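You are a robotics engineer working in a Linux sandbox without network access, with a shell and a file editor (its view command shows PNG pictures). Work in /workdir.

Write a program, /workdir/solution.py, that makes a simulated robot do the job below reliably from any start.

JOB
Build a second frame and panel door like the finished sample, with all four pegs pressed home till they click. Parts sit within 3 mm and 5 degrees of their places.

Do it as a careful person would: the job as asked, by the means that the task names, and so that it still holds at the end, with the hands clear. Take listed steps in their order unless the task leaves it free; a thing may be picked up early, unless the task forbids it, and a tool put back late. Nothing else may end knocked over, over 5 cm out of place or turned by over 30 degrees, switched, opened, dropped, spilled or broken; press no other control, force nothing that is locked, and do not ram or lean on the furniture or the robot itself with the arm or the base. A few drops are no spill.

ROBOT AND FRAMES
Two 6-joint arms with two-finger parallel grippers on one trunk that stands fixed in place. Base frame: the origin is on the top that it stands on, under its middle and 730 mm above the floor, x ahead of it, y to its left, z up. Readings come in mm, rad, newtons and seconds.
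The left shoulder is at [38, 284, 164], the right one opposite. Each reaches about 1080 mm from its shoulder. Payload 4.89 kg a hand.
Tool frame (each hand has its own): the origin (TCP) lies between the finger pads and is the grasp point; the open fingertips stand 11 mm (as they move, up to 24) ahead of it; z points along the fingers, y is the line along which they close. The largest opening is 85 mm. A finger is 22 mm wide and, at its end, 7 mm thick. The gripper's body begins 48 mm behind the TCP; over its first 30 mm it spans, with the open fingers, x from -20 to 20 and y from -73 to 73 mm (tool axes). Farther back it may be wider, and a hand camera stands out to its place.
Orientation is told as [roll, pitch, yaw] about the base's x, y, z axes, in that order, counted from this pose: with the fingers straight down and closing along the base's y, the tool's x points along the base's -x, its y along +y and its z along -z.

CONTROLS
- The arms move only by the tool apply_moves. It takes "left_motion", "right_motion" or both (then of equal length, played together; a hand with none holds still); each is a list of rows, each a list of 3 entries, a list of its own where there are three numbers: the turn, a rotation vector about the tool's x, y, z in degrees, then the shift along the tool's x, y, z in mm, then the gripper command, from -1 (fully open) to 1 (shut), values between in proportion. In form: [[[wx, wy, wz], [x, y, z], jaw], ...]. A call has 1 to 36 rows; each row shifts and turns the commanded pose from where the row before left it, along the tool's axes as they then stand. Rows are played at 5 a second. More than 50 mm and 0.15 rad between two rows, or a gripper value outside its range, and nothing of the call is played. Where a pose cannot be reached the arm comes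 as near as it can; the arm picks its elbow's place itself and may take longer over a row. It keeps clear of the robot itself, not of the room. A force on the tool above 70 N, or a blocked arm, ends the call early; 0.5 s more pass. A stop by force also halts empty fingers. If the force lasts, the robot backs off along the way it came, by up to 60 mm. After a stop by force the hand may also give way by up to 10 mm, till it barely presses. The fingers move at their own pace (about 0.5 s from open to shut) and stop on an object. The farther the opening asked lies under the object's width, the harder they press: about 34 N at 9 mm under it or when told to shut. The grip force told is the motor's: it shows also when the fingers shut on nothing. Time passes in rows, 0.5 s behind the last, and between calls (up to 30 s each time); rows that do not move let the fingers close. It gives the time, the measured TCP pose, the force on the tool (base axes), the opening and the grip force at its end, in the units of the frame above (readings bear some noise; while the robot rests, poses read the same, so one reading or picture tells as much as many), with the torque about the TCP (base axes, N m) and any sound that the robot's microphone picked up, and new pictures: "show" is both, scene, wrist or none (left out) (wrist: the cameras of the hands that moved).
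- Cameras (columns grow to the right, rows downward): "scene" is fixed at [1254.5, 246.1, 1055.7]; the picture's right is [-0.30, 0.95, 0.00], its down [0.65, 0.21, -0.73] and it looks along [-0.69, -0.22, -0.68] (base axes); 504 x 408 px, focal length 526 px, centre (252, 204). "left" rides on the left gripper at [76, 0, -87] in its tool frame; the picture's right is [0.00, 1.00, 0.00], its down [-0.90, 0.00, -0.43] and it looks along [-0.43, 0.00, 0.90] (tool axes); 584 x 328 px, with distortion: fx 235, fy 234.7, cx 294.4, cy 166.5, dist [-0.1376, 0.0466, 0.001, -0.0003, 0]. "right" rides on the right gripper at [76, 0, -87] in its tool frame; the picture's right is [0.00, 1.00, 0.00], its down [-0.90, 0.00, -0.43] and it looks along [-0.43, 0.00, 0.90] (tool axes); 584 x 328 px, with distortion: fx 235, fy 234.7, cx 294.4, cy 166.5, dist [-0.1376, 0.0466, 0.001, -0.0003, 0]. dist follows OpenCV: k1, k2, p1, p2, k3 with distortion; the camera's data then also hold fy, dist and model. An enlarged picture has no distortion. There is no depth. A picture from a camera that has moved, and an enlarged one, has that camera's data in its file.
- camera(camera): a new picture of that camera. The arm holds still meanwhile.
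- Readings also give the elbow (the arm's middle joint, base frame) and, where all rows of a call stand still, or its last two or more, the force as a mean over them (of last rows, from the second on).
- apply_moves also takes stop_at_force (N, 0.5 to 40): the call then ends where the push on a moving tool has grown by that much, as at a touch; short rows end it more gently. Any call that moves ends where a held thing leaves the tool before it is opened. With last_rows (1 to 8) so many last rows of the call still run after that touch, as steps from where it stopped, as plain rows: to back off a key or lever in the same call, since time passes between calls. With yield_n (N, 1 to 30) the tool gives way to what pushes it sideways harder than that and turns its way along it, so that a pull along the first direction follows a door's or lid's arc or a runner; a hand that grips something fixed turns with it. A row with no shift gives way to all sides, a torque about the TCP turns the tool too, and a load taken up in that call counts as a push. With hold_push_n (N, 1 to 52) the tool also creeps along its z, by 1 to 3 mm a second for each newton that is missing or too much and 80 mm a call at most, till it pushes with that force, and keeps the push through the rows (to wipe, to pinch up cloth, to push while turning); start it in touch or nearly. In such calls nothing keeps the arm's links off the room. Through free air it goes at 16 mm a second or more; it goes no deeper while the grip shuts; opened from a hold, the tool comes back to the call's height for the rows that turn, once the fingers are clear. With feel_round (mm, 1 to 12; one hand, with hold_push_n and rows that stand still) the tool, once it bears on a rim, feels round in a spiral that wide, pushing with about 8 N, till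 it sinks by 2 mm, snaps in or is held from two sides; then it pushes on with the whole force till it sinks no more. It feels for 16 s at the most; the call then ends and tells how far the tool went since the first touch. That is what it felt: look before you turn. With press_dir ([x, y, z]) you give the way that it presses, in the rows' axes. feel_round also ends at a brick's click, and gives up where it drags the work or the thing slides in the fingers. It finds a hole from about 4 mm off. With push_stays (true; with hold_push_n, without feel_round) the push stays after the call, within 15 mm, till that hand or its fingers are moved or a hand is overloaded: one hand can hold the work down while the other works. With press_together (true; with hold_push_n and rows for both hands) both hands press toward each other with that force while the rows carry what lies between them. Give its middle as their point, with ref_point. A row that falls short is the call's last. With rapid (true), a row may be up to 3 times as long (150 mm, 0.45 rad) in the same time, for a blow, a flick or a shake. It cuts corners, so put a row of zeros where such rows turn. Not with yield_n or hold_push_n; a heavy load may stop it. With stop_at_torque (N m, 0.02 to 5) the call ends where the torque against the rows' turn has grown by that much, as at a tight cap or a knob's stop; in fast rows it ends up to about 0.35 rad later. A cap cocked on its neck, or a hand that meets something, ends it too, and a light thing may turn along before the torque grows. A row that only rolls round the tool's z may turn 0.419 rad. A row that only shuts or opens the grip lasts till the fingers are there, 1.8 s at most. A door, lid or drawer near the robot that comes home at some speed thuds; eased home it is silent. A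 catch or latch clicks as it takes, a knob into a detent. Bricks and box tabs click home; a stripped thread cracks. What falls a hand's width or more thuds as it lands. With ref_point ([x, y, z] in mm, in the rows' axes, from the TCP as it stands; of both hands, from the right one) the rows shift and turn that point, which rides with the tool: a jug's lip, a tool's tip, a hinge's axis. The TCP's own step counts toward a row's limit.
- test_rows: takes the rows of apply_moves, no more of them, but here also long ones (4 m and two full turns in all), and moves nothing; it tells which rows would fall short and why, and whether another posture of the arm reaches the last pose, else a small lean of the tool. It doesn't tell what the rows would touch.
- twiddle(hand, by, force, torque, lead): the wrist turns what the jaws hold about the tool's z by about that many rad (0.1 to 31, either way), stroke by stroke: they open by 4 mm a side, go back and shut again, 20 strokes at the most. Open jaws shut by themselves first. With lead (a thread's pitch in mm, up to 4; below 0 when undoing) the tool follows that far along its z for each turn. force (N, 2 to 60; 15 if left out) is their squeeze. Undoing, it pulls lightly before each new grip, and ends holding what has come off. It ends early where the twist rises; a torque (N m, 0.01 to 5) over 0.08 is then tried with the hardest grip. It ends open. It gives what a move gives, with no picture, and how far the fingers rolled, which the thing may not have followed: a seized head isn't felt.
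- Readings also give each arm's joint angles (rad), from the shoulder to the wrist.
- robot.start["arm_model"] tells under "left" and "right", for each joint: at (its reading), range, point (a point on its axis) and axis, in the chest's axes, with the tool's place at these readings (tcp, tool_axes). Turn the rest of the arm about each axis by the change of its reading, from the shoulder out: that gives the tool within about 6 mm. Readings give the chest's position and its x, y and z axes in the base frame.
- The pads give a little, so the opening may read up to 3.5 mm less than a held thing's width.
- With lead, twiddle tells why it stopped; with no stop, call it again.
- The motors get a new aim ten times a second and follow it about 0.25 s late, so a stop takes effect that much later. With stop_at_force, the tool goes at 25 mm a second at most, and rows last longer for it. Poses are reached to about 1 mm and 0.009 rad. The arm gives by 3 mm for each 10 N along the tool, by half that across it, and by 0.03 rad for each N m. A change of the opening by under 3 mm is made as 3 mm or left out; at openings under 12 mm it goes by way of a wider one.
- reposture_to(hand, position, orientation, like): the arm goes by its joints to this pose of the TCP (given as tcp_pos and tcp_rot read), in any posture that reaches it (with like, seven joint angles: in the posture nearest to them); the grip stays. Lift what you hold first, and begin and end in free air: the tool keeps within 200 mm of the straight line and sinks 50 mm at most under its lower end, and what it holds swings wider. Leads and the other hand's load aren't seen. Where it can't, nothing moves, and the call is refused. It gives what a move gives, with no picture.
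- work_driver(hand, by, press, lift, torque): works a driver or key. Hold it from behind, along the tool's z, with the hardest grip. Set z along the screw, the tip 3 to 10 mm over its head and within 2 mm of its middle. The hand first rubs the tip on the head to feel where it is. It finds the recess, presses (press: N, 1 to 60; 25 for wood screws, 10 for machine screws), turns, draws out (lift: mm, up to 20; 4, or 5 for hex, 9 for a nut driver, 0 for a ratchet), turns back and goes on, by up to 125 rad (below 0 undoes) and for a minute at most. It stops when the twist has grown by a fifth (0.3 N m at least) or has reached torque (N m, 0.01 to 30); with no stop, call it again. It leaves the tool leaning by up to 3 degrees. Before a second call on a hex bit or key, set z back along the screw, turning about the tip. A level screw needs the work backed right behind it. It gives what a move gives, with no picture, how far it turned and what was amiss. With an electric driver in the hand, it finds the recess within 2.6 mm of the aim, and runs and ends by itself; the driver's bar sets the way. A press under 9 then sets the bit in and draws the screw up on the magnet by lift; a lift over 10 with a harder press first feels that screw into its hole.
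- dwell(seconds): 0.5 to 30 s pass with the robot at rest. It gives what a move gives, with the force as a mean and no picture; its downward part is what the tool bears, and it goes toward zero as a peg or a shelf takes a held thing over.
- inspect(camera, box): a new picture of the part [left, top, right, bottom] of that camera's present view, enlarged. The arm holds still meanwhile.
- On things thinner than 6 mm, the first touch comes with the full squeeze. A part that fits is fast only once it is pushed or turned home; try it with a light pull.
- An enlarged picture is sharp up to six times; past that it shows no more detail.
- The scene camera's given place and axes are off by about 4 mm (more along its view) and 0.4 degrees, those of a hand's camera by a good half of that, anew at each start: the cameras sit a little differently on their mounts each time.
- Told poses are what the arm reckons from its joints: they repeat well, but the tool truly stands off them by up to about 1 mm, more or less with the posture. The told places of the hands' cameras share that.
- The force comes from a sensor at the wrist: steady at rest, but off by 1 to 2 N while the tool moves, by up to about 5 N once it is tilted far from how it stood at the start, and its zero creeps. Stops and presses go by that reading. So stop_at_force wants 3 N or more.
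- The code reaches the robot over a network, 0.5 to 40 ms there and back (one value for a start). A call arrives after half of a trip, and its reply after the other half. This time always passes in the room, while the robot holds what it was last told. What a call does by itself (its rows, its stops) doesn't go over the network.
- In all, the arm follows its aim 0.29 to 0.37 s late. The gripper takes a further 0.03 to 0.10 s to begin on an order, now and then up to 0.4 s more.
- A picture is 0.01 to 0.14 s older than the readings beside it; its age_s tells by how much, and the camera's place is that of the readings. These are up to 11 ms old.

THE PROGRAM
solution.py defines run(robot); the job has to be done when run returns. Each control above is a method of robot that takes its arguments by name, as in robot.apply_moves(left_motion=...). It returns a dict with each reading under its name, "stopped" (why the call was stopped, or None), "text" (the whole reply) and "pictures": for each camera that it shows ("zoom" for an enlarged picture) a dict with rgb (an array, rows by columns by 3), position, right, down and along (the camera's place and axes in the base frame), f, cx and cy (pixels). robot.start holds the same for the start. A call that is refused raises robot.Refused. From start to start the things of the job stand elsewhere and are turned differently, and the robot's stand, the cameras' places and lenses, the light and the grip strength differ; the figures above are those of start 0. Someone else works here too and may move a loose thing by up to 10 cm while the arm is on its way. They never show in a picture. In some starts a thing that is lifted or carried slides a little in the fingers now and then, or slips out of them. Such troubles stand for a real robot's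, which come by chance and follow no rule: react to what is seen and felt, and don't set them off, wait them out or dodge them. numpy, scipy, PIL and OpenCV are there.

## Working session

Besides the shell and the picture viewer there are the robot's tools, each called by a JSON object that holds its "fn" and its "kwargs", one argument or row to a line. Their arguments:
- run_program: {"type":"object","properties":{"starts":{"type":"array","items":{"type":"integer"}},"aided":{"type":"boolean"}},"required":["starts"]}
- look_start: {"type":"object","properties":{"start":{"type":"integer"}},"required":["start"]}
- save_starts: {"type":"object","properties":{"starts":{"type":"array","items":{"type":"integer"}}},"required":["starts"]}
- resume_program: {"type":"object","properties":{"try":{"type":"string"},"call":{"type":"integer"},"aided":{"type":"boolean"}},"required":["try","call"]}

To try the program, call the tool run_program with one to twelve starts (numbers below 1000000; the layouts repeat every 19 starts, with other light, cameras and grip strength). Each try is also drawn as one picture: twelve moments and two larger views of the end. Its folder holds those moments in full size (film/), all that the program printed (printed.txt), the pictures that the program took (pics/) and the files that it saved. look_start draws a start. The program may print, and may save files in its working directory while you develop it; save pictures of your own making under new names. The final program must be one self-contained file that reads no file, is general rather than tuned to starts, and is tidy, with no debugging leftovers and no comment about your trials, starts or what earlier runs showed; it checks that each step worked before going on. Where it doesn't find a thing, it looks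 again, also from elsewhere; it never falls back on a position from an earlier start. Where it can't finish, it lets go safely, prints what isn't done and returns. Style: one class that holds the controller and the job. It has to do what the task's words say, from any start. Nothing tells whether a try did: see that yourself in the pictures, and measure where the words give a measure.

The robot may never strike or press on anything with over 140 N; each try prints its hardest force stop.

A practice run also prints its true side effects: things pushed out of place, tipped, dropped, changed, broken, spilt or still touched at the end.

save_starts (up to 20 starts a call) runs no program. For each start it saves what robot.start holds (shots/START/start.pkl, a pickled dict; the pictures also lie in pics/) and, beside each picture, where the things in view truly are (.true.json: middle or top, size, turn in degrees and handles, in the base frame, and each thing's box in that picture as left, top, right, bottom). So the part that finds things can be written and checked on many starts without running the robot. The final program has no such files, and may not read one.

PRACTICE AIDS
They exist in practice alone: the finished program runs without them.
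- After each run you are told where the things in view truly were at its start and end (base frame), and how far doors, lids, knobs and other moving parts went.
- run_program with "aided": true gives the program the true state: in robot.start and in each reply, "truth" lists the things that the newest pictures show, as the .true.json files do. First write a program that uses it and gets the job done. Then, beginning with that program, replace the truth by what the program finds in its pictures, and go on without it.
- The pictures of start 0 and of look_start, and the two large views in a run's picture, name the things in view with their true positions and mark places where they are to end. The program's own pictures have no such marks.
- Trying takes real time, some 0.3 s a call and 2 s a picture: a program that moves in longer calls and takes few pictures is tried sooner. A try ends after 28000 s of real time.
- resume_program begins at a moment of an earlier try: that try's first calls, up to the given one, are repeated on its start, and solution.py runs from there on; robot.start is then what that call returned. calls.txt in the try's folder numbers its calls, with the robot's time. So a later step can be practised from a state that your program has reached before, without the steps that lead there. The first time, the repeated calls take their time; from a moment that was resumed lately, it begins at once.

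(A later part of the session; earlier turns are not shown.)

```bash
cd /workdir && cat src/50_handle.py
```

```text
    # ------------------------------------------------------------------ handling things

    def grasp(self, rot, corner, width, spreads, cost):
        """A way to hold a thing, in its frame: the fingertips' lowest edge or corner lies at this point."""
        lean = rot[2, 0]
        pos = corner - self.fingertip(width) * rot[:, 2] + 11 * np.sign(lean) * (abs(lean) > 0.1) * rot[:, 0]
        return SimpleNamespace(pos=pos, rot=rot, width=width, spreads=spreads, cost=cost)

    def cross_grasps(self, along, width, depth, cost=0.0):
        """Ways to grip a part across this width, at this point along it and this far over its middle plane."""
        ways = []
        for yaw, pitch in itertools.product((0, 180), (0, -12, 12, -25, 25)):
            corner = np.array([along + np.sign(pitch) * (11 if yaw else -11), 0, depth])
            ways.append(self.grasp(self.tool(yaw, pitch), corner, width, (22, 14, 8),
                                   cost + abs(pitch) / (4 if depth > 0 else 8)))
        return ways

    def part_grasps(self, part):
        """Ways to take a wooden part near its middle."""
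        length, width, _ = KINDS[part.kind]["boxes"][0]
        return [way for along in np.array([0, -1, 1, -2, 2]) * length / 8
                for way in self.cross_grasps(along, width, GRIP_DEPTH[part.kind], abs(along) / 15)]

    def peg_grasps(self, peg):
        """Ways to pick a peg up from above: across it, or from end to end where it lies close along something."""
        upright = abs(peg.rot[2, 0]) > 0.85
        options = []
        if upright:
            top = peg.pos - 7.5 * np.sign(peg.rot[2, 0]) * -peg.rot[:, 0]
            options = [(self.tool(yaw), top, 10, (14, 8), 0) for yaw in range(0, 360, 30)]
        for yaw, pitch in itertools.product((0, 180), (0, -20, 20, -35, 35) * (not upright)):
            rot = self.tool(self.heading(peg) + yaw, pitch)
            for along in (-9, -6, 3) if pitch else (-7, -12, -2, -19, 8, 15):
                low = peg.pos + along * peg.rot[:, 0]
                for depth in (3.4, 2.2, 6.0):
                    cost = abs(along + 8) / 5 + abs(pitch) / 10 + abs(depth - 3.4)
                    options.append((rot, low - depth * UP, 10, (14, 8, 5), cost))
            rot = self.tool(self.heading(peg) + yaw + 90, pitch)
            for aside in ((0,) if pitch else (0, -4, 4, -7.5, 7.5)) if abs(peg.rot[2, 0]) < 0.25 else ():
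                low = peg.pos + aside * peg.rot[:, 1] - 3.0 * UP
                options.append((rot, low, 33, (12, 7), 3 + abs(aside) / 4 + abs(pitch) / 10))
        grasps = [self.grasp(*option) for option in options]
        for grasp in grasps:
            grasp.pos, grasp.rot = (grasp.pos - peg.pos) @ peg.rot, peg.rot.T @ grasp.rot
        return grasps

    @staticmethod
    def holding(part, grasp):
        return part.pos + part.rot @ grasp.pos, part.rot @ grasp.rot

    def clearance(self, pos, rot, opening, obstacles):
        """The room round the pads (less the floor just under them) and round the rest of the hand."""
        pads, bulk = (pos + points @ rot.T for points in self.hand_points(opening))
        near = [box for box in obstacles if self.distance(pos, [box]) < 330]
        touch = min(self.distance(pads, near).min(), pads[:, 2].min())
        return touch if touch < 0.6 else self.distance(pads + 5 * UP, near).min(), self.distance(bulk, near).min()

    def spread(self, pose, grasp, obstacles):
        """The best opening to come to or leave this grasp with, and what its want of room costs; or None."""
        choices = []
        for n, extra in enumerate((0,) + grasp.spreads):
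            pads, bulk = self.clearance(*pose, min(grasp.width + extra, 85), obstacles)
            if pads > 0.8 and bulk > 3:
                choices.append((1.5 * max(0, 4 - pads) + max(0, 10 - bulk) / 3 + 0.8 * n, grasp.width + extra))
            elif n == 0:
                return None
            if n and choices and choices[-1][0] <= 0.8 * n:
                break
        return min(choices[1:], default=None)

    def plans(self, part, targets, grasps, hands=HANDS):
        """The ways to bring a part to one of these poses with one of these grasps, the best first."""
        obstacles = self.boxes(self.others(part)) + self.tall_things()
        options = []
        for hand, grasp in itertools.product(hands, grasps):
            pos, rot = self.holding(part, grasp)
            spare, roll = min(self.reach(hand, pos, rot), self.reach(hand, self.above(pos), rot))
            change = abs(roll - self.reach(hand, *self.aim[hand])[1]) / 200 + 3 * (hand != self.hand)
            for target in targets if spare > 0 else ():
                pos, rot = self.holding(target, grasp)
                end_spare, end_roll = min(self.reach(hand, pos, rot), self.reach(hand, self.above(pos), rot))
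                if end_spare > 0:
                    cost = grasp.cost + change + abs(end_roll - roll) / 150 + 20 / (min(spare, end_spare) + 6)
                    options.append(SimpleNamespace(hand=hand, grasp=grasp, target=target, cost=cost))
        ready, spreads = [], {}
        for option in sorted(options, key=lambda option: option.cost) + [None]:
            while ready and (option is None or ready[0].cost <= option.cost):
                yield ready.pop(0)
            if option:
                ends = []
                for place in (part, option.target):
                    key = id(option.grasp), id(place)
                    if key not in spreads and None not in ends:
                        spreads[key] = self.spread(self.holding(place, option.grasp), option.grasp, obstacles)
                    ends.append(spreads.get(key))
                if None not in ends:
                    option.cost += ends[0][0] + ends[1][0] - 1.6
                    option.wide, option.release = ends[0][1], ends[1][1]
                    ready = sorted(ready + [option], key=lambda option: option.cost)

    @staticmethod
    def above(pos):
        return np.array([pos[0], pos[1], max(CLEAR_HEIGHT, pos[2] + 45)])

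    def cargo(self, part, grasp):
        """A held part's points in the tool's frame."""
        pos, rot = self.holding(part, grasp)
        return (self.footprint(part)[::3] - pos) @ rot

    def approach(self, part, targets, grasps, hands=HANDS):
        """Brings a hand over a part, by the best plan that the robot can follow. Gives that plan."""
        for plan in itertools.islice(self.plans(part, targets, grasps, hands), 30):
            pick, place = self.holding(part, plan.grasp), self.holding(plan.target, plan.grasp)
            over = self.above(pick[0]), pick[1]
            onward = self.route(plan.hand, over, (self.above(place[0]), place[1]), self.cargo(part, plan.grasp))
            if onward and self.travel(plan.hand, *over, then=[pick, over] + onward + [place]):
                return plan
        raise RuntimeError(f"there is no way to take a {part.kind}")

    def take(self, part, targets, grasps):
        """Closes the jaws on a part, for a move to one of its targets. Both are functions, asked after each look."""
        for _ in range(5):
            plan = self.approach(part, targets(), grasps())
            before = self.copy(part)
            if not self.confirm(part):
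                self.relocate(part)
                continue
            if np.abs(self.extent([part]) - self.extent([before])).max() > 3:
                plan = self.approach(part, targets(), grasps())
            pos, rot = self.holding(part, plan.grasp)
            self.jaw[self.hand] = min(plan.wide, 85.0)
            nearby = [thing for thing in self.things if thing.kind != "board" and self.distance(pos, self.boxes([thing])) < 70]
            lowest = (pos + self.hand_points(plan.wide)[0] @ rot.T)[:, 2].min()
            lift = self.extent(nearby)[:, 2].max() + 7 - lowest
            self.move(pos + lift * UP, rot)
            before = self.copy(part)
            if not self.confirm(part) or np.abs(self.extent([part]) - self.extent([before])).max() > 4:
                self.relocate(part)
                continue
            pos, rot = self.holding(part, plan.grasp)
            self.trim(pos + lift * UP, rot)
            if not self.feel(pos, 5.0, step=3.0):
                short = self.pose(self.hand)[0][2] - pos[2]
                if short > 2.5:
                    self.rise()
                    self.relocate(part)
                    continue
                self.move(pos + (short + 1.0) * UP)
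            plan.idle = self.reply[f"{self.hand}_wrist_force"][2]
            self.set_jaw(max(plan.grasp.width - 12, 0))
            if self.grips(plan):
                plan.part, plan.points = part, self.cargo(part, plan.grasp)
                self.load = plan
                return plan
            self.set_jaw(plan.wide)
            self.rise()
            self.relocate(part)
        raise RuntimeError(f"a {part.kind} could not be gripped")

    def come_shut(self, pos, yaws, then=()):
        """Brings a hand to this place with its fingers shut and pointing down, turned to one of these yaws."""
        options = [(self.angle_between(self.tool(yaw), self.aim[hand][1]) + 500 * (hand != self.hand), hand, yaw)
                   for hand in HANDS for yaw in yaws]
        for _, hand, yaw in sorted(options):
            rot = self.tool(yaw)
            poses = [(stop, rot) for stop in (self.above(pos), pos, *then)]
            if min(self.reach(hand, *pose)[0] for pose in poses) > 0 and self.travel(hand, *poses[0], then=poses[1:]):
                self.jaw[hand] = 0.0
                return self.move(pos)
        raise RuntimeError("no hand gets there to push")

    def release(self, opening):
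        self.load = None
        self.set_jaw(opening)
        self.rise()

    def bring_over(self, plan, target):
        """Lifts the load and carries it over a target."""
        pos, rot = self.holding(target, plan.grasp)
        if not self.travel(self.hand, self.above(pos), rot):
            raise RuntimeError(f"there is no way to carry a {plan.part.kind}")
        if not self.grips(plan):
            self.load = None
            raise RuntimeError(f"a {plan.part.kind} slipped out of the fingers")

    def grips(self, plan):
        return abs(self.opening() + 1 - plan.grasp.width) < 4

    def check_load(self, plan):
        """Measures how the load sits in the jaws and corrects the grasp. Gives by how much it has slid."""
        part, grasp = plan.part, plan.grasp
        pos, rot = self.pose(self.hand)
        expected = self.new_part(part.kind, pos - rot @ grasp.rot.T @ grasp.pos, rot @ grasp.rot.T)
        view = self.snap(self.extent([expected]))
        reaches = (3, 2, 1.5, 1, 0.8, 0.8) if part.kind == "peg" else (9, 7, 5, 3, 2, 1.2, 1.2)
        held = self.fit([self.copy(expected)], [view], (), reaches, free=True)
        if held.support < 0.55:
            return math.inf
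        if part.kind == "peg":
            # One picture tells little of so small a thing's depth and tilt, so only its tip is followed.
            eye, tip = ((point - expected.pos) @ expected.rot for point in (view.eye, held.pos + 16 * held.rot[:, 0]))
            shift = eye + (tip - eye) * eye[2] / (eye[2] - tip[2]) - [16, 0, 0]
            held = self.new_part("peg", expected.pos + expected.rot @ shift, expected.rot)
        grasp.pos, grasp.rot = (pos - held.pos) @ held.rot, held.rot.T @ rot
        return np.abs(self.extent([held]) - self.extent([expected])).max()

    def set_down(self, plan, target):
        """Lowers the load onto a target till it bears there, and lets it go."""
        pos, rot = self.holding(target, plan.grasp)
        self.move(pos + 30 * UP, rot)
        self.feel(pos + 0.3 * UP, 5.0, step=3.0)
        self.release(plan.release)
        plan.part.pos, plan.part.rot = target.pos.copy(), target.rot.copy()

    def carry(self, part, targets):
        """Picks a part up and lays it down at one of these poses."""
        grasps = self.peg_grasps if part.kind == "peg" else self.part_grasps
        plan = self.take(part, lambda: targets, lambda: grasps(part))
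        self.bring_over(plan, plan.target)
        if part.kind != "peg":
            self.check_load(plan)
        self.set_down(plan, plan.target)
        if not self.confirm(part):
            self.relocate(part)

    def free_places(self, part, keep_off, wish):
        """Places on the board where a part can lie clear of everything, the nearest to this point first."""
        cell, board = 5.0, self.board
        local = np.stack(np.meshgrid(np.arange(-175, 176, cell), np.arange(-530, 531, cell), 13.0, indexing="ij"), -1)[:, :, 0]
        points = board.pos + local @ board.rot.T
        free = (self.distance(points, self.boxes(self.others(part, board)) + keep_off) > 8).astype(np.uint8)
        length, width, _ = np.max(KINDS[part.kind]["boxes"], axis=0)
        places = []
        for yaw in (180,) if part.kind == "peg" else (0, 90):
            room = (length + 24, 50) if part.kind == "peg" else (length + 6, width + (6 if part.kind == "panel" else 24))
            kernel = np.ones([int(side / cell) + 1 for side in (room[::-1] if yaw == 90 else room)], np.uint8)
            fits = cv2.erode(free, kernel, borderType=cv2.BORDER_CONSTANT, borderValue=0)
            spare = np.minimum(cv2.distanceTransform(fits, cv2.DIST_L2, 3) * cell, 25)
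            places += [(np.linalg.norm(points[i, j] - wish) - 6 * spare[i, j], points[i, j], yaw) for i, j in np.argwhere(fits)]
        chosen = []
        for _, point, yaw in sorted(places, key=lambda place: place[0]):
            if all(np.linalg.norm(point - other) > 60 for other, _ in chosen):
                chosen.append((point, yaw))
                yield self.part_at(part.kind, point, self.heading(board) + yaw)

    def laid_like(self, peg, place):
        """A peg's pose for laying it down at this place, as it slopes now, just over the board."""
        slope = min(max(self.slope(peg), -45), 45)
        height = BOARD_TOP + 0.5 + self.peg_height(slope)
        return self.new_part("peg", [place.pos[0], place.pos[1], height], self.turned(self.heading(place), slope))

    def put_aside(self, part, keep_off, wish=None):
        """Moves a loose thing to a free place on the board, outside these boxes."""
        if part.kind == "peg":
            self.examine_peg(part)
        for place in itertools.islice(self.free_places(part, keep_off, part.pos if wish is None else wish), 8):
            if part.kind == "peg":
                targets, grasps = [self.laid_like(part, place)], self.peg_grasps(part)
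            else:
                targets, grasps = [place, self.beside(place, part.kind, 0, 0, 180)], self.part_grasps(part)
            if next(self.plans(part, targets, grasps), None):
                return self.carry(part, targets)
        raise RuntimeError(f"a {part.kind} cannot be moved aside")
```

```bash
cd /workdir && cat src/60_job.py; cat dev/hooks.py dev/mk.sh dev/lg.sh
```

```text
    # ------------------------------------------------------------------ the frame and the panels

    def places(self, slot, gap=0.0):
        """The poses that a part may have in this slot, or this far out of it."""
        if slot == "first stile":
            return [self.beside(self.fence, "stile", 0, 30 + gap, 0)]
        kind, x, y, headings, _, _ = SLOTS[slot]
        return [self.beside(self.door["first stile"], kind, x, y + gap, yaw) for yaw in headings]

    @staticmethod
    def gaps(slot):
        return SLOTS[slot][4:] if slot in SLOTS else (7.0, 0.0)

    def nearest_place(self, part, slot):
        return self.copy(max(self.places(slot), key=lambda place: np.sum(place.rot * part.rot)))

    def misfit(self, part, slot):
        """How far a part is out of a slot, and how far the worse of its ends is to one side."""
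        place = self.nearest_place(part, slot)
        half = KINDS[part.kind]["boxes"][-1][0] / 2
        offs = np.array([part.pos - place.pos + end * half * (part.rot[:, 0] - place.rot[:, 0]) for end in (-1, 1)])
        offs = offs @ self.fence.rot
        if slot == "first stile":
            return offs[:, 1].max(), max(abs(offs[:, 0].mean()) - 15, np.ptp(offs[:, 1]))
        return offs[:, 1].max(), max(np.abs(offs[:, 0]).max(), np.ptp(offs[:, 1]))

    def area(self, x_span, y_span):
        """A box over the board, from spans measured from the fence's middle."""
        middle = self.fence.pos + self.fence.rot @ [np.mean(x_span), np.mean(y_span), 0]
        return middle, self.fence.rot, np.array([np.ptp(x_span) / 2, np.ptp(y_span) / 2, 60])

    def lane(self, slot):
        """The box that a part and the fingers sweep on the way into a slot."""
        gap = 10.0 if slot == "first stile" else SLOTS[slot][4]
        local = (self.extent(self.places(slot)[:1] + self.places(slot, gap)[:1]) - self.fence.pos) @ self.fence.rot
        low, high = local.min(axis=0), local.max(axis=0)
        aside, behind = (7, 16) if "stile" in slot else (6, 6) if "panel" in slot else (16, 6)
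        return self.area((low[0] - aside, high[0] + aside), (low[1] - 4, high[1] + behind))

    def intruders(self, box, part):
        return [thing for thing in self.loose(*WOODEN, "peg")
                if thing is not part and self.distance(self.footprint(thing), [box]).min() < 0]

    def inspect_door(self):
        """Measures the door and all that lies on its part of the board."""
        zone = self.area((-150, 150), (-10, 310))
        view = self.look(self.corners(zone) * [1, 1, 0] + PART_MID * UP, 330 * UP, border=0.0)
        shown = [thing for thing in self.things if thing.kind in WOODEN + ("fence",)
                 and self.visible(view, self.footprint(thing), []).mean() > 0.7]
        matched = [thing for thing in shown if self.refit(thing, [view])]
        if matched:
            mount = self.mount[self.hand]
            self.fit(matched, [view], self.without(self.things, matched), (1.5, 1.2, 1), hand=self.hand)
            self.mount[self.hand] = mount
        self.add_pegs([view])
        for part in self.without(shown, matched + [self.fence]):
            self.relocate(part)

    def make_room(self, box, part):
        """Moves loose things other than this part out of a box, and out of the whole work area if it can."""
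        for _ in range(8):
            things = sorted(self.intruders(box, part), key=lambda thing: thing.kind == "peg")
            if not things:
                return
            for thing, keep_off in itertools.product(things, (self.area((-165, 165), (-20, 385)), box)):
                try:
                    self.put_aside(thing, [keep_off, box])
                    break
                except RuntimeError:
                    if self.load or self.without([thing], self.things):
                        raise
        raise RuntimeError("the way into the door cannot be cleared")

    def clear_pegs(self):
        """Takes the pegs out of the work area while there is room round them."""
        for peg in self.intruders(self.area((-150, 150), (0, 240)), None):
            if peg.kind == "peg" and next(self.plans(peg, [peg], self.peg_grasps(peg)), None):
                self.put_aside(peg, [self.area((-165, 165), (-20, 385))])

    def tenon_offsets(self):
        """How far the free end of each rail is to one side of its place."""
        stile = self.door["first stile"]
        ends = [[(self.door[slot].pos + end * self.door[slot].rot[:, 0] - stile.pos) @ stile.rot for end in (-97, 97)]
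                for slot in RAILS]
        return np.array([max(pair, key=lambda end: end[1])[0] - SLOTS[slot][1] for slot, pair in zip(RAILS, ends)])

    def slide_grasps(self, part, slot):
        """Ways to grip a part that keep the fingers out of the door's way."""
        outer = np.sign(part.rot[:, 0] @ self.fence.rot[:, 1])
        widths = [box[1] for box in KINDS[part.kind]["boxes"]]
        if slot in RAILS:
            return (self.cross_grasps(-30 * outer, widths[0], GRIP_DEPTH[part.kind], 9.0 * part.fitted)
                    + self.cross_grasps(92 * outer, widths[1], -4.0, 6.0))
        if part.kind == "panel":
            return self.cross_grasps(45 * outer, widths[0], OVER_TENONS)
        depth = OVER_TENONS if slot in SLOTS else GRIP_DEPTH[part.kind]
        return [way for along in (0, -55, 55) for way in self.cross_grasps(along, widths[0], depth, abs(along) / 10)]

    def slide(self, part, slot):
        """Grips a part that lies before its slot and slides it in over the board, feeling for the way."""
        sideways, outward = self.fence.rot[:, 0], self.fence.rot[:, 1]
        start_gap, end_gap = self.gaps(slot)
        seen, home = self.copy(part), self.nearest_place(part, slot)
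        if slot == "first stile":
            home.pos += sideways * np.clip((part.pos - home.pos) @ sideways, -12, 12)
        elif slot == "second stile":
            home.pos += sideways * self.tenon_offsets().mean()
        end = self.new_part(part.kind, home.pos + max(end_gap, 1.0) * outward, home.rot)
        plan = self.take(part, lambda: [end], lambda: self.slide_grasps(part, slot))
        self.load = None
        if np.linalg.norm(part.pos - seen.pos) > 4:
            return self.release(plan.wide)
        home.pos += (part.pos - seen.pos) * [1, 1, 0]
        self.refit(part, [self.snap(self.extent([part]), 25.0)], (2.5, 1.5, 1, 0.8))
        pos, rot = self.pose(self.hand)
        gap = (part.pos - home.pos) @ outward
        turn = home.rot @ part.rot.T
        goal, rot = home.pos + turn @ (pos - part.pos), turn @ rot
        goal[2] = pos[2] + np.clip((self.reply[f"{self.hand}_wrist_force"][2] - plan.idle - 0.5) / 7, 0, 0.6)
        if 8 < gap < start_gap - 5 and self.misfit(seen, slot)[1] > 2.5:
            self.feel(pos + (start_gap - gap) * outward, 15.0)
            gap = start_gap
        for shift in (0.0, 0.0, 1.0, -1.0, 2.0, -2.0):
            self.trim(goal + shift * sideways + gap * outward, rot)
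            self.feel(goal + shift * sideways + (end_gap or -2.0) * outward, 7.0, rot, step=2.5)
            gap = (self.pose(self.hand)[0] - goal) @ outward
            if gap < end_gap + 3:
                break
            gap += 2.5
        else:
            gap = start_gap
            self.feel(goal + gap * outward, 15.0)
        self.aim[self.hand] = self.pose(self.hand)
        part.pos, part.rot = home.pos + max(gap, 0.0) * outward, home.rot
        return self.release(plan.release)

    def square_rails(self):
        """Swings the rails' free ends to where the second stile's mortises will meet them."""
        for _ in range(5):
            offsets = self.tenon_offsets()
            if np.ptp(offsets) < 1.4 and np.abs(offsets).max() < 2:
                return
            slot = RAILS[np.abs(offsets).argmax()]
            self.slide(self.door[slot], slot)
            self.inspect_door()

    def shove(self, part, slot, along, force):
        """Pushes a part home with the side of the shut fingers, at this point along the fence from its middle."""
        outward, sideways = self.fence.rot[:, 1], self.fence.rot[:, 0]
        half = np.max((self.extent([part]) - part.pos) @ outward)
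        contact = (half + 11) * outward + along * sideways + (14.5 + self.fingertip(0) - PART_MID) * UP
        start = part.pos + contact + 5 * outward
        place = self.places(slot)[0].pos
        end = start + ((place + contact - start) @ outward - (0 if part.kind == "panel" else 6)) * outward
        self.come_shut(start + 26 * UP, self.heading(self.fence) + np.array([90, -90]), [start, end])
        if not self.feel(start, 5.0, step=3.0):
            raise RuntimeError("something lies behind the door")
        self.feel(end, force)
        gap = (self.pose(self.hand)[0] - contact - place) @ outward
        part.pos = part.pos + (max(gap, 0) - (part.pos - place) @ outward) * outward
        self.move(self.aim[self.hand][0] + 4 * outward)
        self.rise()

    def push_home(self, part, slot):
        for along, force in [(0.0, 7.0)] if part.kind == "panel" else [(0.0, 14.0), (-90.0, 10.0), (90.0, 10.0)]:
            self.shove(part, slot, along, force)

    def choose(self, slots):
        """The slot and loose part to go on with: one that lies before its slot, else the least hindered."""
        def effort(pair):
            slot, part = pair
            gap, aside = self.misfit(part, slot)
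            return 1000 * len(self.intruders(self.lane(slot), part)) + 500 * (aside > 6) + abs(gap) + aside

        pairs = [(slot, part) for slot in slots for part in self.loose(SLOTS[slot][0] if slot in SLOTS else "stile")]
        if not pairs:
            raise RuntimeError(f"the {slots[0]} is not to be seen")
        return min(pairs, key=effort)

    def fit_part(self, slots):
        """Fits a part into one of these slots."""
        slot, part = self.choose(slots)
        start_gap, end_gap = self.gaps(slot)
        self.make_room(self.lane(slot), part)
        for attempt in range(8):
            gap, aside = self.misfit(part, slot)
            if not part.sided:
                self.find_groove(part)
                gap, aside = self.misfit(part, slot)
            if not (-4 < gap < start_gap + 10 and aside < 8 and self.is_flat(part)):
                self.carry(part, self.places(slot, start_gap))
            elif not part.sided:
                continue
            elif gap < 1.6 + 0.15 * attempt and aside < (2.6 if part.kind == "panel" else 1.8 + 0.1 * attempt):
                part.fitted = True
                self.door[slot] = part
                return
            else:
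                if slot == "second stile" and gap > start_gap - 5:
                    self.square_rails()
                if gap > end_gap + 4 or not end_gap:
                    self.slide(part, slot)
                if end_gap and self.misfit(part, slot)[0] < end_gap + 4:
                    self.push_home(part, slot)
            self.inspect_door()
        raise RuntimeError(f"the {slot} does not go home")

    # ------------------------------------------------------------------ the pegs

    def hole(self, name):
        """The middle of a peg hole's rim."""
        stile = self.door[name[0]]
        return stile.pos + stile.rot @ KINDS["stile"]["holes"][name[1]]

    def upright_in(self, name, depth):
        """The poses of a peg that stands this deep in a hole."""
        return [self.new_part("peg", self.hole(name) + (16.5 - depth) * UP, self.turned(yaw, 90)) for yaw in range(0, 360, 30)]

    def head_grasps(self, peg):
        """Ways to take a peg by its head so that it can be stood in a hole."""
        if peg.rot[2, 0] < -0.95:
            return self.peg_grasps(peg)
        if abs(peg.rot[2, 0]) > 0.15 or abs(peg.pos[2] - KINDS["peg"]["mid"]) > 2:
            return []
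        return [self.grasp(self.tool(180, 60), np.array([-7.8, 0, -3.8]), 10, (12,), 0)]

    def stand_peg(self, name):
        """Picks a loose peg up and stands it in this hole."""
        if not self.loose("peg"):
            self.search_pegs()

        def plan_for(peg):
            return next(self.plans(peg, self.upright_in(name, 10), self.head_grasps(peg)), None)

        def effort(peg):
            plan = next(self.plans(peg, [peg], self.peg_grasps(peg)), None)
            return -1 if plan_for(peg) else plan.cost if plan else 99

        peg = min(self.loose("peg"), key=effort)
        if not plan_for(peg):
            self.put_aside(peg, [self.area((-190, 190), (-60, 290))], self.fence.pos + self.fence.rot @ [30, -140, 0])
        self.examine_peg(peg)
        plan = self.take(peg, lambda: self.upright_in(name, 10), lambda: self.head_grasps(peg))
        pos, rot = self.pose(self.hand)
        plan.grasp.pos, plan.grasp.rot = (pos - peg.pos) @ peg.rot * [1, 0, 1], peg.rot.T @ rot
        self.bring_over(plan, plan.target)

        def hovering(height):
            return self.holding(self.new_part("peg", self.hole(name) + (16.5 + height) * UP, plan.target.rot), plan.grasp)

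        self.move(*hovering(9.0))
        if self.check_load(plan) > 3.5:
            raise RuntimeError("a peg has slid in the fingers")
        self.refit(self.door[name[0]], [self.snap(self.hole(name)[None], 35.0)], (3, 2, 1.5, 1, 0.8))
        pos, rot = hovering(2.0)
        ways = np.array([self.unit(rot[:, 0] * [1, 1, 0]), rot[:, 1]])
        for shift in np.array(HOLE_SEARCH) @ ways:
            self.trim(pos + shift, rot)
            self.feel(pos + shift - 12 * UP, 4.0, step=1.0)
            if 4.5 < pos[2] - self.pose(self.hand)[0][2] < 10:
                self.feel(pos + shift - 12 * UP, 7.0, step=1.0)
            depth = pos[2] - 2 - self.pose(self.hand)[0][2]
            if depth > 6:
                break
            self.move(self.aim[self.hand][0] + (depth + 2) * UP)
        else:
            raise RuntimeError("a peg does not find its hole")
        peg.pos, peg.rot, peg.fitted = self.hole(name) + (16.5 - depth) * UP, plan.target.rot, True
        self.load = None
        self.set_jaw(plan.release)
        self.move(self.aim[self.hand][0] - 22 * rot[:, 2])
        self.rise()
        return peg

    def press_peg(self, name, peg):
        """Presses a standing peg with the shut fingertips, harder and harder, till it clicks."""
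        rim = self.hole(name) + self.fingertip(0) * UP
        self.come_shut(rim + 32 * UP, range(-180, 180, 30))
        clicks = self.clicks
        if self.feel(rim + 8 * UP, 5.0):
            self.things = self.others(peg)
            raise RuntimeError("no peg stands in the hole")
        for force in (14, 24, 34, 44, 52):
            if self.clicks == clicks:
                self.play([self.aim[self.hand]] * 5, hold_push_n=force)
                self.aim[self.hand] = self.pose(self.hand)
        proud = self.pose(self.hand)[0][2] - rim[2]
        peg.pos[2] = PART_TOP + proud - 16.5
        self.rise()
        if proud > (16 if self.clicks > clicks else 14):
            raise RuntimeError("a peg does not go home")
        self.pegged.add(name)

    def fit_peg(self, name):
        """Closes the frame's joints if they have opened, then stands a peg in this hole and presses it."""
        if self.misfit(self.door["second stile"], "second stile")[0] > 0.9:
            self.push_home(self.door["second stile"], "second stile")
        standing = [thing for thing in self.things if thing.kind == "peg" and thing.fitted
                    and np.linalg.norm((thing.pos - self.hole(name))[:2]) < 25]
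        self.press_peg(name, standing[0] if standing else self.stand_peg(name))

    # ------------------------------------------------------------------ the job

    def missing(self):
        slots = [slot for slot in ("first stile", *SLOTS) if slot not in self.door]
        return slots, [name for name in PEG_HOLES if name not in self.pegged]

    def review(self):
        """Takes the parts that have left their slots off the list of those in place."""
        for slot, part in list(self.door.items()):
            if "first stile" not in self.door or not self.is_flat(part) or max(self.misfit(part, slot)) > 7:
                part.fitted = False
                del self.door[slot]

    def next_step(self):
        if not self.door or not self.missing()[0]:
            self.inspect_door()
        self.review()
        slots, holes = self.missing()
        if not slots:
            return self.fit_peg(holes[0])
        if slots[0] == "first stile":
            self.clear_pegs()
        stage = slots[0].split()[-1]
        return self.fit_part([slot for slot in slots if slot.endswith(stage)] if stage != "stile" else slots[:1])

    def let_go(self):
        """Puts back whatever is held and lifts the hand clear."""
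        plan = self.load
        if plan and self.grips(plan):
            plan.release, origin = plan.wide, self.copy(plan.part)
            self.bring_over(plan, origin)
            self.set_down(plan, origin)
        elif self.opening() > self.jaw[self.hand] + 2:
            self.set_jaw(self.opening() + 8)
        self.load = None
        self.rise()

    def attempt(self, *steps):
        """Runs these steps till one goes wrong. Tells whether none did."""
        try:
            for step in steps:
                step()
        except (RuntimeError, self.robot.Refused) as trouble:
            print(f"Setback: {trouble}")
            return False
        return True

    def build(self):
        self.hand = "left"
        self.use("right")
        lost, setbacks = True, 0
        while any(self.missing()) and setbacks < 4:
            lost = not self.attempt(*[self.let_go, self.survey] * lost, self.next_step)
            setbacks += lost
        self.attempt(self.let_go, self.park)
        slots, holes = self.missing()
        if slots or holes:
            print(f"Not done: {', '.join(slots + [f'{len(holes)} of the pegs'])}")


def run(robot):
    DoorBuilder(robot).build()


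# ---------------------------------------------------------------- DEV HOOKS
import pickle as _pk, time as _time, traceback as _tb, io as _io, base64 as _b64, os as _os
_D=SimpleNamespace(n=0,calls=0,depth=0,t0=_time.time(),log=None,truth={},b=None)
def _log(*a):
    if _D.log is None: _D.log=open('log.txt','w')
    print('%4d %5.0f'%(_D.calls,_time.time()-_D.t0),'  '*_D.depth,*a,file=_D.log,flush=True)
def _f(x):
    if isinstance(x,SimpleNamespace):
        if hasattr(x,'kind'):
            tl=math.degrees(math.acos(max(-1,min(1,x.rot[2,2]))))
            return '<%s %.1f %.1f %.1f y%.1f%s s%.2f>'%(x.kind,*x.pos,DoorBuilder.heading(x),' t%.1f'%(-math.degrees(math.asin(x.rot[2,0])) if x.kind=='peg' else tl) if tl>.3 else '',x.support)
        if hasattr(x,'grasp'): return '<plan %s g%s w%s wide%s rel%s c%.1f>'%(x.hand,_f(x.grasp.pos),x.grasp.width,x.wide,x.release,x.cost)
        if hasattr(x,'told_eye'): return '<v%d f%.0f>'%(getattr(x,'n',-1),x.f)
        return '<ns>'
    if isinstance(x,np.ndarray):
        if x.shape==(3,3): return 'R(%.1f,%.1f)'%(math.degrees(math.atan2(-x[0,1],x[1,1])),math.degrees(math.atan2(x[2,0],-x[2,2])))
        return '['+' '.join('%.1f'%v for v in x)+']' if x.ndim==1 and len(x)<7 else 'A%s'%(x.shape,)
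    if isinstance(x,float): return '%.2f'%x
    if isinstance(x,(list,tuple)): return '('+' '.join(_f(v) for v in x[:5])+')'
    if callable(x): return 'fn'
    return str(x)
def _wrap(name,pre=True,post=None):
    fn=getattr(DoorBuilder,name)
    def w(self,*a,**k):
        if pre: _log(name,*map(_f,a),*['%s=%s'%(q,_f(v)) for q,v in k.items()])
        _D.depth+=1
        try: r=fn(self,*a,**k)
        except RuntimeError as e:
            if not getattr(e,'seen',0): e.seen=1; _log('!!',e)
            raise
        finally: _D.depth-=1
        if post: post(self,r,*a,**k)
        return r
    setattr(DoorBuilder,name,w)
def _state(self,name):
    d={k:v for k,v in self.__dict__.items() if k not in('robot','edge_tables','reply')}
    _pk.dump(d,open(name,'wb'))
def _snap(self,r,*a,**k):
    _D.n+=1; r.n=_D.n
    _pk.dump(dict(pic=_D.pic,hand=self.hand,pose=self.pose(self.hand),opening=self.opening(),things=self.things,mount=self.mount,bias=self.bias,balance=self.balance,truth=_D.pt),open('v%03d.pkl'%_D.n,'wb'))
    _log('snap',_D.n,self.hand,'eye',_f(r.eye),'f%.0f'%r.f)
def _feel(self,r,*a,**k):
    h=self.hand; _log('feel',_f(a[0]),int(a[1]),'ok' if r else 'STOP',_f(self.pose(h)[0]-a[0]),'F',_f(np.array(self.reply[h+'_wrist_force'])))
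def _truth(p):
    nm={'stile':'stile','wide rail':'wide','narrow rail':'narrow','panel':'raised','peg':'dark peg'}.get(p.kind,'?')
    c=[t for t in _D.pt or [] if nm in t['name']]
    if not c: return ''
    t=min(c,key=lambda t:np.linalg.norm(t['centre']-p.pos)); return 'd%s y%d'%(_f(p.pos-t['centre']),t['yaw'])+(' t%d'%t['tilt'] if t['tilt'] not in(0,86) else '')
for _n in 'calibrate search_pegs relocate take bring_over carry put_aside make_room clear_pegs slide shove fit_part stand_peg press_peg let_go park inspect_door'.split(): _wrap(_n)
_wrap('snap',False,_snap); _wrap('feel',False,_feel)
_wrap('survey',True,lambda s,r:[_log(' ',_f(t),_truth(t)) for t in s.things])
_wrap('calibrate',False,lambda s,r,*a:_log('mount',s.hand,np.round(s.mount[s.hand][:3],2),np.round(np.degrees(s.mount[s.hand][3:]),3)))
_wrap('approach',False,lambda s,r,*a:_log('approach',_f(r),*map(_f,s.aim[s.hand])))
_wrap('confirm',False,lambda s,r,p:_log('confirm',r,_f(p),_truth(p)))
_wrap('examine_peg',True,lambda s,r,p,*a:_log('examined',_f(p),_truth(p)))
_wrap('relocate',False,lambda s,r,p:_log('relocated',_f(p),_truth(p)))
_wrap('find_groove',True,lambda s,r,p:_log('groove',p.sided,_f(p),_truth(p)))
_wrap('groove_contrast',False,lambda s,r,*a:_log('contrast',_f(r)))
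_wrap('check_load',False,lambda s,r,p:_log('load slid',_f(float(r)),*([_f(p.grasp.pos),_f(p.grasp.rot)] if r>3 else [])))
_wrap('set_jaw',False,lambda s,r,w:_log('jaw',_f(float(w)),s.opening(),'F',s.reply[s.hand+'_wrist_force']))
_wrap('trim',False,lambda s,r,p,R:_log('trim err',_f(s.pose(s.hand)[0]-p),_f(s.angle_between(s.pose(s.hand)[1],R))))
_wrap('inspect_door',False,lambda s,r:_log('door',*['%s:%s'%(k[:6],_f(np.array(s.misfit(p,k))) if k!='first stile' else _f(p)+_truth(p)) for k,p in s.door.items()]))
_wrap('misfit',False,lambda s,r,p,k:_tb.extract_stack()[-3].name=='fit_part' and _log('misfit',k,_f(np.array(r))))
_wrap('unobstructed',False,lambda s,r,p:r or _log('obstructed',_D.text[:300]))
_wrap('travel',False,lambda s,r,h,p,R,**k:r or _log('no travel',h,_f(p),_f(R)))
_wrap('tenon_offsets',False,lambda s,r:_log('tenons',_f(r)))
_wrap('choose',False,lambda s,r,*a:_log('choose',_f(r)))
_ns=DoorBuilder.next_step
def _next(self):
    _state(self,'state%04d.pkl'%_D.calls); _log('=== STEP, state saved')
    return _ns(self)
DoorBuilder.next_step=_next
class _Spy:
    def __init__(s,r): s.r=r; s.start=r.start; s.Refused=r.Refused
    def __getattr__(s,name):
        def call(**k):
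            r=getattr(s.r,name)(**k); _D.calls+=1; _D.text=r['text']
            if name=='inspect': _D.pic=r['pictures']['zoom']; _D.pt=r.get('truth')
            if name=='apply_moves':
                ex=[l[:(60 if l.startswith('stopped in') else 200)] for l in r['text'].split('\n') if l.strip() and not ('changed by as much' in l) and not l.startswith(('left_','right_','chest','t:','left j','right j'))]
                if ex or 'hold_push_n' in k: _log('  robot:',ex,*([k['hold_push_n'],r[_D.b.hand+'_tcp_pos'][2]] if 'hold_push_n' in k else []))
            return r
        return call
def run(robot):
    spy=_Spy(robot); _D.pt=None
    try:
        if 'arm_model' in robot.start and 'STATE' not in globals():
            b=_D.b=DoorBuilder(spy)
        else:
            b=_D.b=DoorBuilder.__new__(DoorBuilder); b.__dict__.update(_pk.loads(_b64.b64decode(STATE[1])))
            b.clicks=0; b.robot=spy; b.edge_tables={}; b.reply=robot.dwell(seconds=.5); _D.calls=STATE[0]+1; b.resumed=True
        _main(b)
    except Exception:
        _log(_tb.format_exc()); print(_tb.format_exc()[-900:])
    print('real %.0f s, calls %d, pics %d'%(_time.time()-_D.t0,_D.calls,_D.n))
def _main(b): b.build()
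#!/bin/bash
# dev/mk.sh [state.pkl] : builds solution.py with the dev hooks
cd /workdir
cat src/*.py dev/hooks.py > solution.py
if [ -n "$1" ]; then python3 - "$1" >> solution.py <<'P'
import sys,base64,re
f=sys.argv[1]; print('STATE=(%d,%r)'%(int(re.findall(r'state(\d+)',f)[0]),base64.b64encode(open(f,'rb').read())))
P
sed -i 's/^        self.hand = "left"$/        if not hasattr(self,"resumed"): self.hand = "left"; self.use("right")/; /^        self.use("right")$/d; s/lost, setbacks = True, 0/lost, setbacks = not hasattr(self,"resumed"), 0/' solution.py
fi
python3 -m py_compile solution.py
#!/bin/bash
# dev/lg.sh [run [from to]] : compact log; with a call range, all lines of it
d=$(ls -d /workdir/runs/$1* | tail -1)
if [ -n "$2" ]; then awk -v a=$2 -v b=$3 '$1>=a && $1<=b' $d/log.txt | grep -v -E ' relocate <| examine_peg <| take <| bring_over '
else grep -v -E "${X:-zzzz}| snap | relocate <| examine_peg <| take <| trim err| jaw | approach | confirm True| make_room| inspect_door| STEP| bring_over | fit_part | find_groove| no travel| park| let_go| feel .* 5 ok| put_aside" $d/log.txt; fi | sed -E 's/^ *([0-9]+) +[0-9]+ +/\1 /; s/ fn//g; s/ s0.00//g; s/ 22.0 y/ y/g' | cut -c1-${W:-150}
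```

```bash
cd /workdir && ls runs | tail -8; dev/lg.sh 021_start0 | grep -n -B6 -A6 -E '!!|robot:' | cut -c1-170 | head -150
```

```text
017_start13
018_start13
019_start13
020_start13
021_start0
021_start1
021_start13
021_start2
25-70 examined <peg 260.0 -117.8 15.8 y173.2 t3.0 s1.00> d[0.0 0.2 0.8] y-110
26-70 carry <peg 260.0 -117.8 15.8 y173.2 t3.0 s1.00> (<peg 341.1 275.0 16.3 y180.0 t3.0>)
27-92 examined <peg 208.8 -39.2 15.8 y-169.8 t3.0 s1.00> d[-0.2 0.8 0.8] y114
28-92 carry <peg 208.8 -39.2 15.8 y-169.8 t3.0 s1.00> (<peg 415.5 329.9 16.3 y180.0 t3.0>)
29-112 examined <peg 261.3 -57.6 15.8 y42.7 t3.0 s0.90> d[0.3 0.4 0.8] y119
30-112 carry <peg 261.3 -57.6 15.8 y42.7 t3.0 s0.90> (<peg 476.3 334.8 16.3 y179.9 t3.0>)
31:122 robot: ['stopped in row 4 (left hand): the held thing left the tool; ']
32:122 !! a move was stopped: stopped in row 4 (left hand): the held thing left the tool; the commanded pose is now the measured one
33-123 survey
34-140 <sample 348.7 -508.3 y0.0 s1.00> 
35-140 <block 232.0 -271.5 20.0 y-89.8 s1.00> 
36-140 <stile 348.2 399.2 y179.9 s0.95> d[0.2 1.2 0.0] y-90
37-140 <stile 455.5 51.0 y-130.0 s0.94> d[0.5 -0.0 0.0] y-40
38-140 <wide rail 324.7 -271.8 y-90.0 s0.94> d[0.7 0.2 -0.0] y-90
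--
129-422 feel [417.3 59.9 38.4] 7 ok [-0.0 0.3 0.4] F [0.0 0.6 -0.2]
130-426 door first :<stile 362.4 -118.7 y-0.0 s0.99>d[0.4 -0.7 0.0] y90 near r:[1.2 4.3] middle:[0.7 1.1] far ra:[0.8 0.8] near p:[-0.1 0.4]
131-426 misfit far panel [0.1 0.4]
132-426 choose (second stile <stile 396.0 390.5 y-179.9>)
133-426 misfit second stile [326.5 33.3]
134-426 carry <stile 396.0 390.5 y-179.9> (<stile 362.5 106.3 y180.0>)
135:437 robot: ['stopped in row 5 (right hand): the held thing left the tool;']
136:437 !! a move was stopped: stopped in row 5 (right hand): the held thing left the tool; the commanded pose is now the measured one
137-437 survey
138-455 <sample 348.6 -508.5 y-0.2> 
139-455 <block 232.0 -271.5 20.0 y-89.8 s1.00> 
140-455 <stile 362.4 -118.7 y-0.0 s0.99> d[0.4 -0.7 0.0] y90
141-455 <stile 395.6 390.8 y-179.9 s0.95> d[0.6 0.8 0.0] y-90
142-455 <wide rail 247.0 -25.9 y-88.7 s0.98> d[0.0 0.1 -0.0] y-89
--
177-528 stand_peg (first stile 0)
178-532 examined <peg 348.1 317.6 15.8 y179.7 t3.0 s1.00> d[0.1 0.6 0.8] y161
179-547 load slid 0.80
180-552 feel [239.0 -93.0 62.8] 4 ok [-0.1 -0.5 0.1] F [0.1 -1.2 -1.2]
181-555 press_peg (first stile 0) <peg 248.2 -109.0 39.6 y120.0 t90.0 s1.00>
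182-558 feel [248.2 -109.0 64.9] 5 STOP [0.5 -0.3 5.2] F [-0.4 -0.3 0.8]
183:559 robot: [] 14 69.8
184:560 robot: [] 24 69.6
185:561 robot: [] 34 69.5
186:562 robot: [] 44 69.4
187:563 robot: [] 52 69.4
188:564 !! the arm fell short
189-565 survey
190-582 <sample 348.6 -508.5 y-0.2> 
191-582 <block 232.0 -271.5 20.0 y-89.8 s1.00> 
192-582 <stile 361.7 -117.7 y-0.1 s0.95> d[-0.3 0.3 0.0] y90
193-582 <stile 362.6 66.0 y179.9 s1.00> d[0.6 1.0 0.0] y-90
194-582 <wide rail 249.0 -27.1 y-90.0 s0.70> d[0.0 -0.1 0.0] y-90
--
202-582 <peg 342.2 276.1 15.8 y179.3 t3.0 s0.92> d[1.2 1.1 0.8] y-104
203-582 <peg 415.3 330.7 15.8 y179.7 t3.0 s0.96> d[-60.7 -4.3 0.8] y89
204-582 <peg 476.2 335.2 15.8 y179.5 t3.0 s0.89> d[0.2 0.2 0.8] y89
205-584 door first :<stile 362.8 -118.4 y-0.0 s0.98>d[0.8 -0.4 0.0] y90 near r:[-0.9 0.3] middle:[-0.9 0.6] far ra:[-0.8 0.3] near p:[-0.3 0.5] far pa:[0.
206-584 press_peg (first stile 0) <peg 248.2 -109.0 29.0 y120.0 t90.0 s1.00>
207-587 feel [249.4 -109.8 64.9] 5 STOP [0.2 1.1 5.2] F [0.1 0.2 1.1]
208:588 robot: [] 14 69.8
209:589 robot: [] 24 69.7
210:590 robot: [] 34 69.6
211:591 robot: [] 44 69.5
212:592 robot: [] 52 69.4
213-596 door first :<stile 363.5 -118.0 y-0.2 s0.99>d[0.5 0.0 0.0] y90 near r:[-0.8 1.3] middle:[-0.7 1.6] far ra:[-0.7 1.5] near p:[-0.3 1.4] far pa:[-0.
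214-596 shove <stile 362.7 65.7 y179.9 s1.00> second stile 0.00 14.00
215-600 feel [362.7 92.7 38.4] 14 STOP [0.3 5.6 -0.1] F [0.2 2.3 0.1]
216-602 shove <stile 362.7 65.0 y179.9 s1.00> second stile -90.00 10.00
217-606 feel [272.7 92.8 38.4] 10 STOP [-0.1 5.5 0.9] F [0.5 1.4 0.0]
218-608 shove <stile 362.7 65.0 y179.9 s1.00> second stile 90.00 10.00
--
220-614 stand_peg (first stile 1)
221-620 examined <peg 341.9 275.1 15.8 y179.8 t3.0 s1.00> d[0.9 0.1 0.8] y-104
222-634 load slid 0.11
223-639 feel [458.7 -110.4 62.2] 4 ok [0.4 0.1 -0.1] F [-0.5 0.1 0.9]
224-642 press_peg (first stile 1) <peg 477.3 -110.3 39.4 y180.0 t90.0 s1.00>
225-645 feel [477.3 -110.3 64.9] 5 STOP [0.4 0.4 6.8] F [0.0 0.2 1.3]
226:646 robot: ['heard: snap'] 14 70.4
227-650 door first :<stile 363.5 -118.5 y-0.0 s0.97>d[0.5 -0.5 0.0] y90 near r:[-0.7 0.5] middle:[-0.9 0.6] far ra:[-0.8 0.5] near p:[0.2 0.6] far pa:[-0.
228-650 stand_peg (second stile 0)
229-654 examined <peg 414.6 329.7 15.8 y179.7 t3.0 s1.00> d[0.6 -0.3 0.8] y103
230-668 load slid 0.36
231-673 feel [460.9 66.0 63.4] 4 ok [-0.1 -0.2 -0.2] F [-0.3 0.0 -0.6]
232-676 press_peg (second stile 0) <peg 476.3 56.7 39.3 y150.0 t90.0 s1.00>
233-679 feel [476.3 56.7 64.9] 5 STOP [0.3 -0.3 6.5] F [-0.5 -0.2 0.9]
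234:680 robot: [] 14 70.9
235:681 robot: ['heard: snap'] 24 69.7
236-685 door first :<stile 363.0 -117.5 y-0.0 s0.88>d[-0.0 0.5 0.0] y90 near r:[-1.2 0.1] middle:[-1.4 0.2] far ra:[-1.5 0.4] near p:[0.0 0.4] far pa:[-0.
237-685 stand_peg (second stile 1)
238-689 examined <peg 475.6 334.6 15.8 y-179.4 t3.0 s1.00> d[-0.4 -0.4 0.8] y89
239-702 load slid 0.38
240-707 feel [233.9 66.3 63.1] 4 ok [0.4 -0.1 -0.1] F [-0.7 0.4 -0.9]
241-710 press_peg (second stile 1) <peg 249.5 56.7 39.4 y150.0 t90.0 s1.00>
242-713 feel [249.5 56.7 64.9] 5 STOP [0.3 0.1 5.3] F [-0.1 -0.3 0.6]
243:714 robot: [] 14 69.9
244:715 robot: [] 24 69.8
245:716 robot: [] 34 69.6
246:717 robot: [] 44 69.5
247:718 robot: [] 52 69.4
```

```bash
cd /workdir && ls runs/021_start0 | grep -v -E '^v[0-9]|^state' ; cat runs/021_start0/printed.txt | tail -20; sed -n 545,566p runs/021_start0/calls.txt | cut -c1-260; dev/lg.sh 021_start0 545 566
```

```text
calls.txt
film
film.png
log.txt
pics
printed.txt
solution.py
Setback: a move was stopped: stopped in row 4 (left hand): the held thing left the tool; the commanded pose is now the measured one
Setback: a move was stopped: stopped in row 5 (right hand): the held thing left the tool; the commanded pose is now the measured one
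Setback: the arm fell short
real 1077 s, calls 721, pics 176
545 794.1 s apply_moves
546 795.3 s apply_moves
547 795.4 s inspect
548 795.4 s inspect
549 796.5 s apply_moves
550 797.5 s apply_moves
551 798.6 s apply_moves
552 801.9 s apply_moves
553 802.9 s apply_moves
554 804.0 s apply_moves
555 805.0 s apply_moves
556 806.7 s apply_moves
557 807.9 s apply_moves
558 810.9 s apply_moves
559 812.7 s apply_moves
560 814.6 s apply_moves
561 816.4 s apply_moves
562 818.3 s apply_moves
563 820.1 s apply_moves
564 821.4 s apply_moves
565 822.6 s apply_moves
566 825.7 s apply_moves
547 snap 145 left eye [187.2 3.3 120.9] f961
547 load slid 0.80
548 snap 146 left eye [187.2 3.3 120.9] f852
551 trim err [-0.1 -0.3 -0.2] 0.35
552 feel [239.0 -93.0 62.8] 4 ok [-0.1 -0.5 0.1] F [0.1 -1.2 -1.2]
553 jaw 22.00 22.0 F [0.2, -1.0, -1.5]
555 press_peg (first stile 0) <peg 248.2 -109.0 39.6 y120.0 t90.0 s1.00>
558 feel [248.2 -109.0 64.9] 5 STOP [0.5 -0.3 5.2] F [-0.4 -0.3 0.8]
559 robot: [] 14 69.8
560 robot: [] 24 69.6
561 robot: [] 34 69.5
562 robot: [] 44 69.4
563 robot: [] 52 69.4
564 !! the arm fell short
564 let_go
565 survey
```

```bash
cd /workdir && for r in 021_start2 021_start1 021_start13; do echo == $r; cat runs/$r/printed.txt; dev/lg.sh $r | grep -E '!!|robot:|press_peg|stand_peg|feel.*64.9' | cut -c1-150; done; grep -h -E 'press_peg|robot: |feel.*64.9' runs/020_start13/log.txt runs/019_start13/log.txt | cut -c1-150
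```

```text
== 021_start2
Setback: a move was stopped: stopped in row 11 (right hand): the held thing left the tool; the commanded pose is now the measured one
Setback: a move was stopped: stopped in row 5 (left hand): the held thing left the tool; the commanded pose is now the measured one
Setback: the arm fell short
Setback: the arm fell short
Not done: 3 of the pegs
real 1020 s, calls 699, pics 156
343 robot: ['stopped in row 11 (right hand): the held thing left the tool']
343 !! a move was stopped: stopped in row 11 (right hand): the held thing left the tool; the commanded pose is now the measured one
374 robot: ['stopped in row 5 (left hand): the held thing left the tool; ']
374 !! a move was stopped: stopped in row 5 (left hand): the held thing left the tool; the commanded pose is now the measured one
454 stand_peg (first stile 0)
472 robot: ["left hand out of reach, approached as far as the arm can: row 2 (row 2: the arm would meet the robot's body; short by 12.0 mm and 0.0 rad
513 robot: ['left hand out of reach, approached as far as the arm can: row 22 (row 22: the arm would meet the other arm; short by 4.0 mm and 0.0 rad)'
515 robot: ["left hand out of reach, approached as far as the arm can: row 2 (row 2: the arm would meet the robot's body; short by 13.0 mm and 0.0 rad
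559 press_peg (first stile 0) <peg 235.1 -10.1 39.3 y150.0 t90.0 s1.00>
562 feel [235.1 -10.1 64.9] 5 STOP [-0.1 -0.2 4.7] F [0.5 -0.2 1.0]
563 robot: [] 14 69.3
564 robot: [] 24 69.2
565 robot: [] 34 69.3
566 robot: [] 44 69.2
567 robot: [] 52 69.2
592 stand_peg (first stile 1)
638 press_peg (first stile 1) <peg 461.7 -9.9 38.9 y-150.0 t90.0 s1.00>
641 feel [461.7 -9.9 64.9] 5 STOP [0.3 0.4 5.5] F [0.6 -0.1 0.5]
642 robot: [] 14 70.1
643 robot: [] 24 69.9
644 robot: [] 34 69.5
645 robot: [] 44 69.4
646 robot: [] 52 69.3
647 !! the arm fell short
688 press_peg (first stile 1) <peg 461.7 -9.9 28.9 y-150.0 t90.0 s1.00>
691 feel [462.5 -9.0 64.9] 5 STOP [-0.4 0.1 5.2] F [0.6 -0.2 0.5]
692 robot: [] 14 69.8
693 robot: [] 24 69.7
694 robot: [] 34 69.5
695 robot: [] 44 69.4
696 robot: [] 52 69.1
697 !! the arm fell short
== 021_start1
Setback: no part shows clearly
Setback: no part shows clearly
Setback: no part shows clearly
Setback: a move was stopped: stopped in row 5 (right hand): the held thing left the tool; the commanded pose is now the measured one
Not done: near rail, near panel, far panel, second stile, 4 of the pegs
real 406 s, calls 226, pics 72
382 !! a wide rail is not where it was seen
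382 !! there is no way to the resting place
382 !! there is no way to the resting place
382 !! there is no way to the resting place
382 !! there is no way to the resting place
== 021_start13
Setback: a wide rail is not where it was seen
Setback: there is no way to the resting place
Setback: there is no way to the resting place
Setback: there is no way to the resting place
Setback: there is no way to the resting place
Not done: second stile, 4 of the pegs
real 580 s, calls 382, pics 95
382 !! a wide rail is not where it was seen
382 !! there is no way to the resting place
382 !! there is no way to the resting place
382 !! there is no way to the resting place
382 !! there is no way to the resting place
 579   240    robot: ['the left tool went since the first touch: [2.9, 0.6, 0.0]'] 6.0 58.3
 584   282    robot: ['the left tool went since the first touch: [3.4, 3.9, -2.6]'] 6.0 68.4
 588   311    robot: ['the left tool went since the first touch: [-3.0, 2.4, -6.6]', 'stopped in row 4 (left hand): it sank and bears again, or is'] 6
 591   345    robot: ['the left tool went since the first touch: [-0.1, 0.8, -2.7]'] 6.0 58.4
 596   379    robot: ['the left tool went since the first touch: [-1.4, 0.7, 0.0]'] 6.0 58.2
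 601   409    robot: ['the left tool went since the first touch: [-1.3, 0.3, 0.0]'] 6.0 58.3
 606   443    robot: ['the left tool went since the first touch: [-1.1, -0.6, 0.0]'] 6.0 58.3
 611   475    robot: ['the left tool went since the first touch: [0.5, -0.6, 0.0]'] 6.0 58.3
 474    84  press_peg (first stile 1) <peg 460.6 -9.7 40.0 y150.0 t90.0 s1.00>
 477    89    feel [460.6 -9.7 64.9] 5 STOP [1.1 -0.5 6.3] F [-0.2 -0.3 1.8]
 478    93      robot: [] 14 70.8
 479    97      robot: ['heard: snap'] 24 69.4
 549   182      robot: ['heard: thud']
 550   183        robot: ['heard: thud, thud']
```

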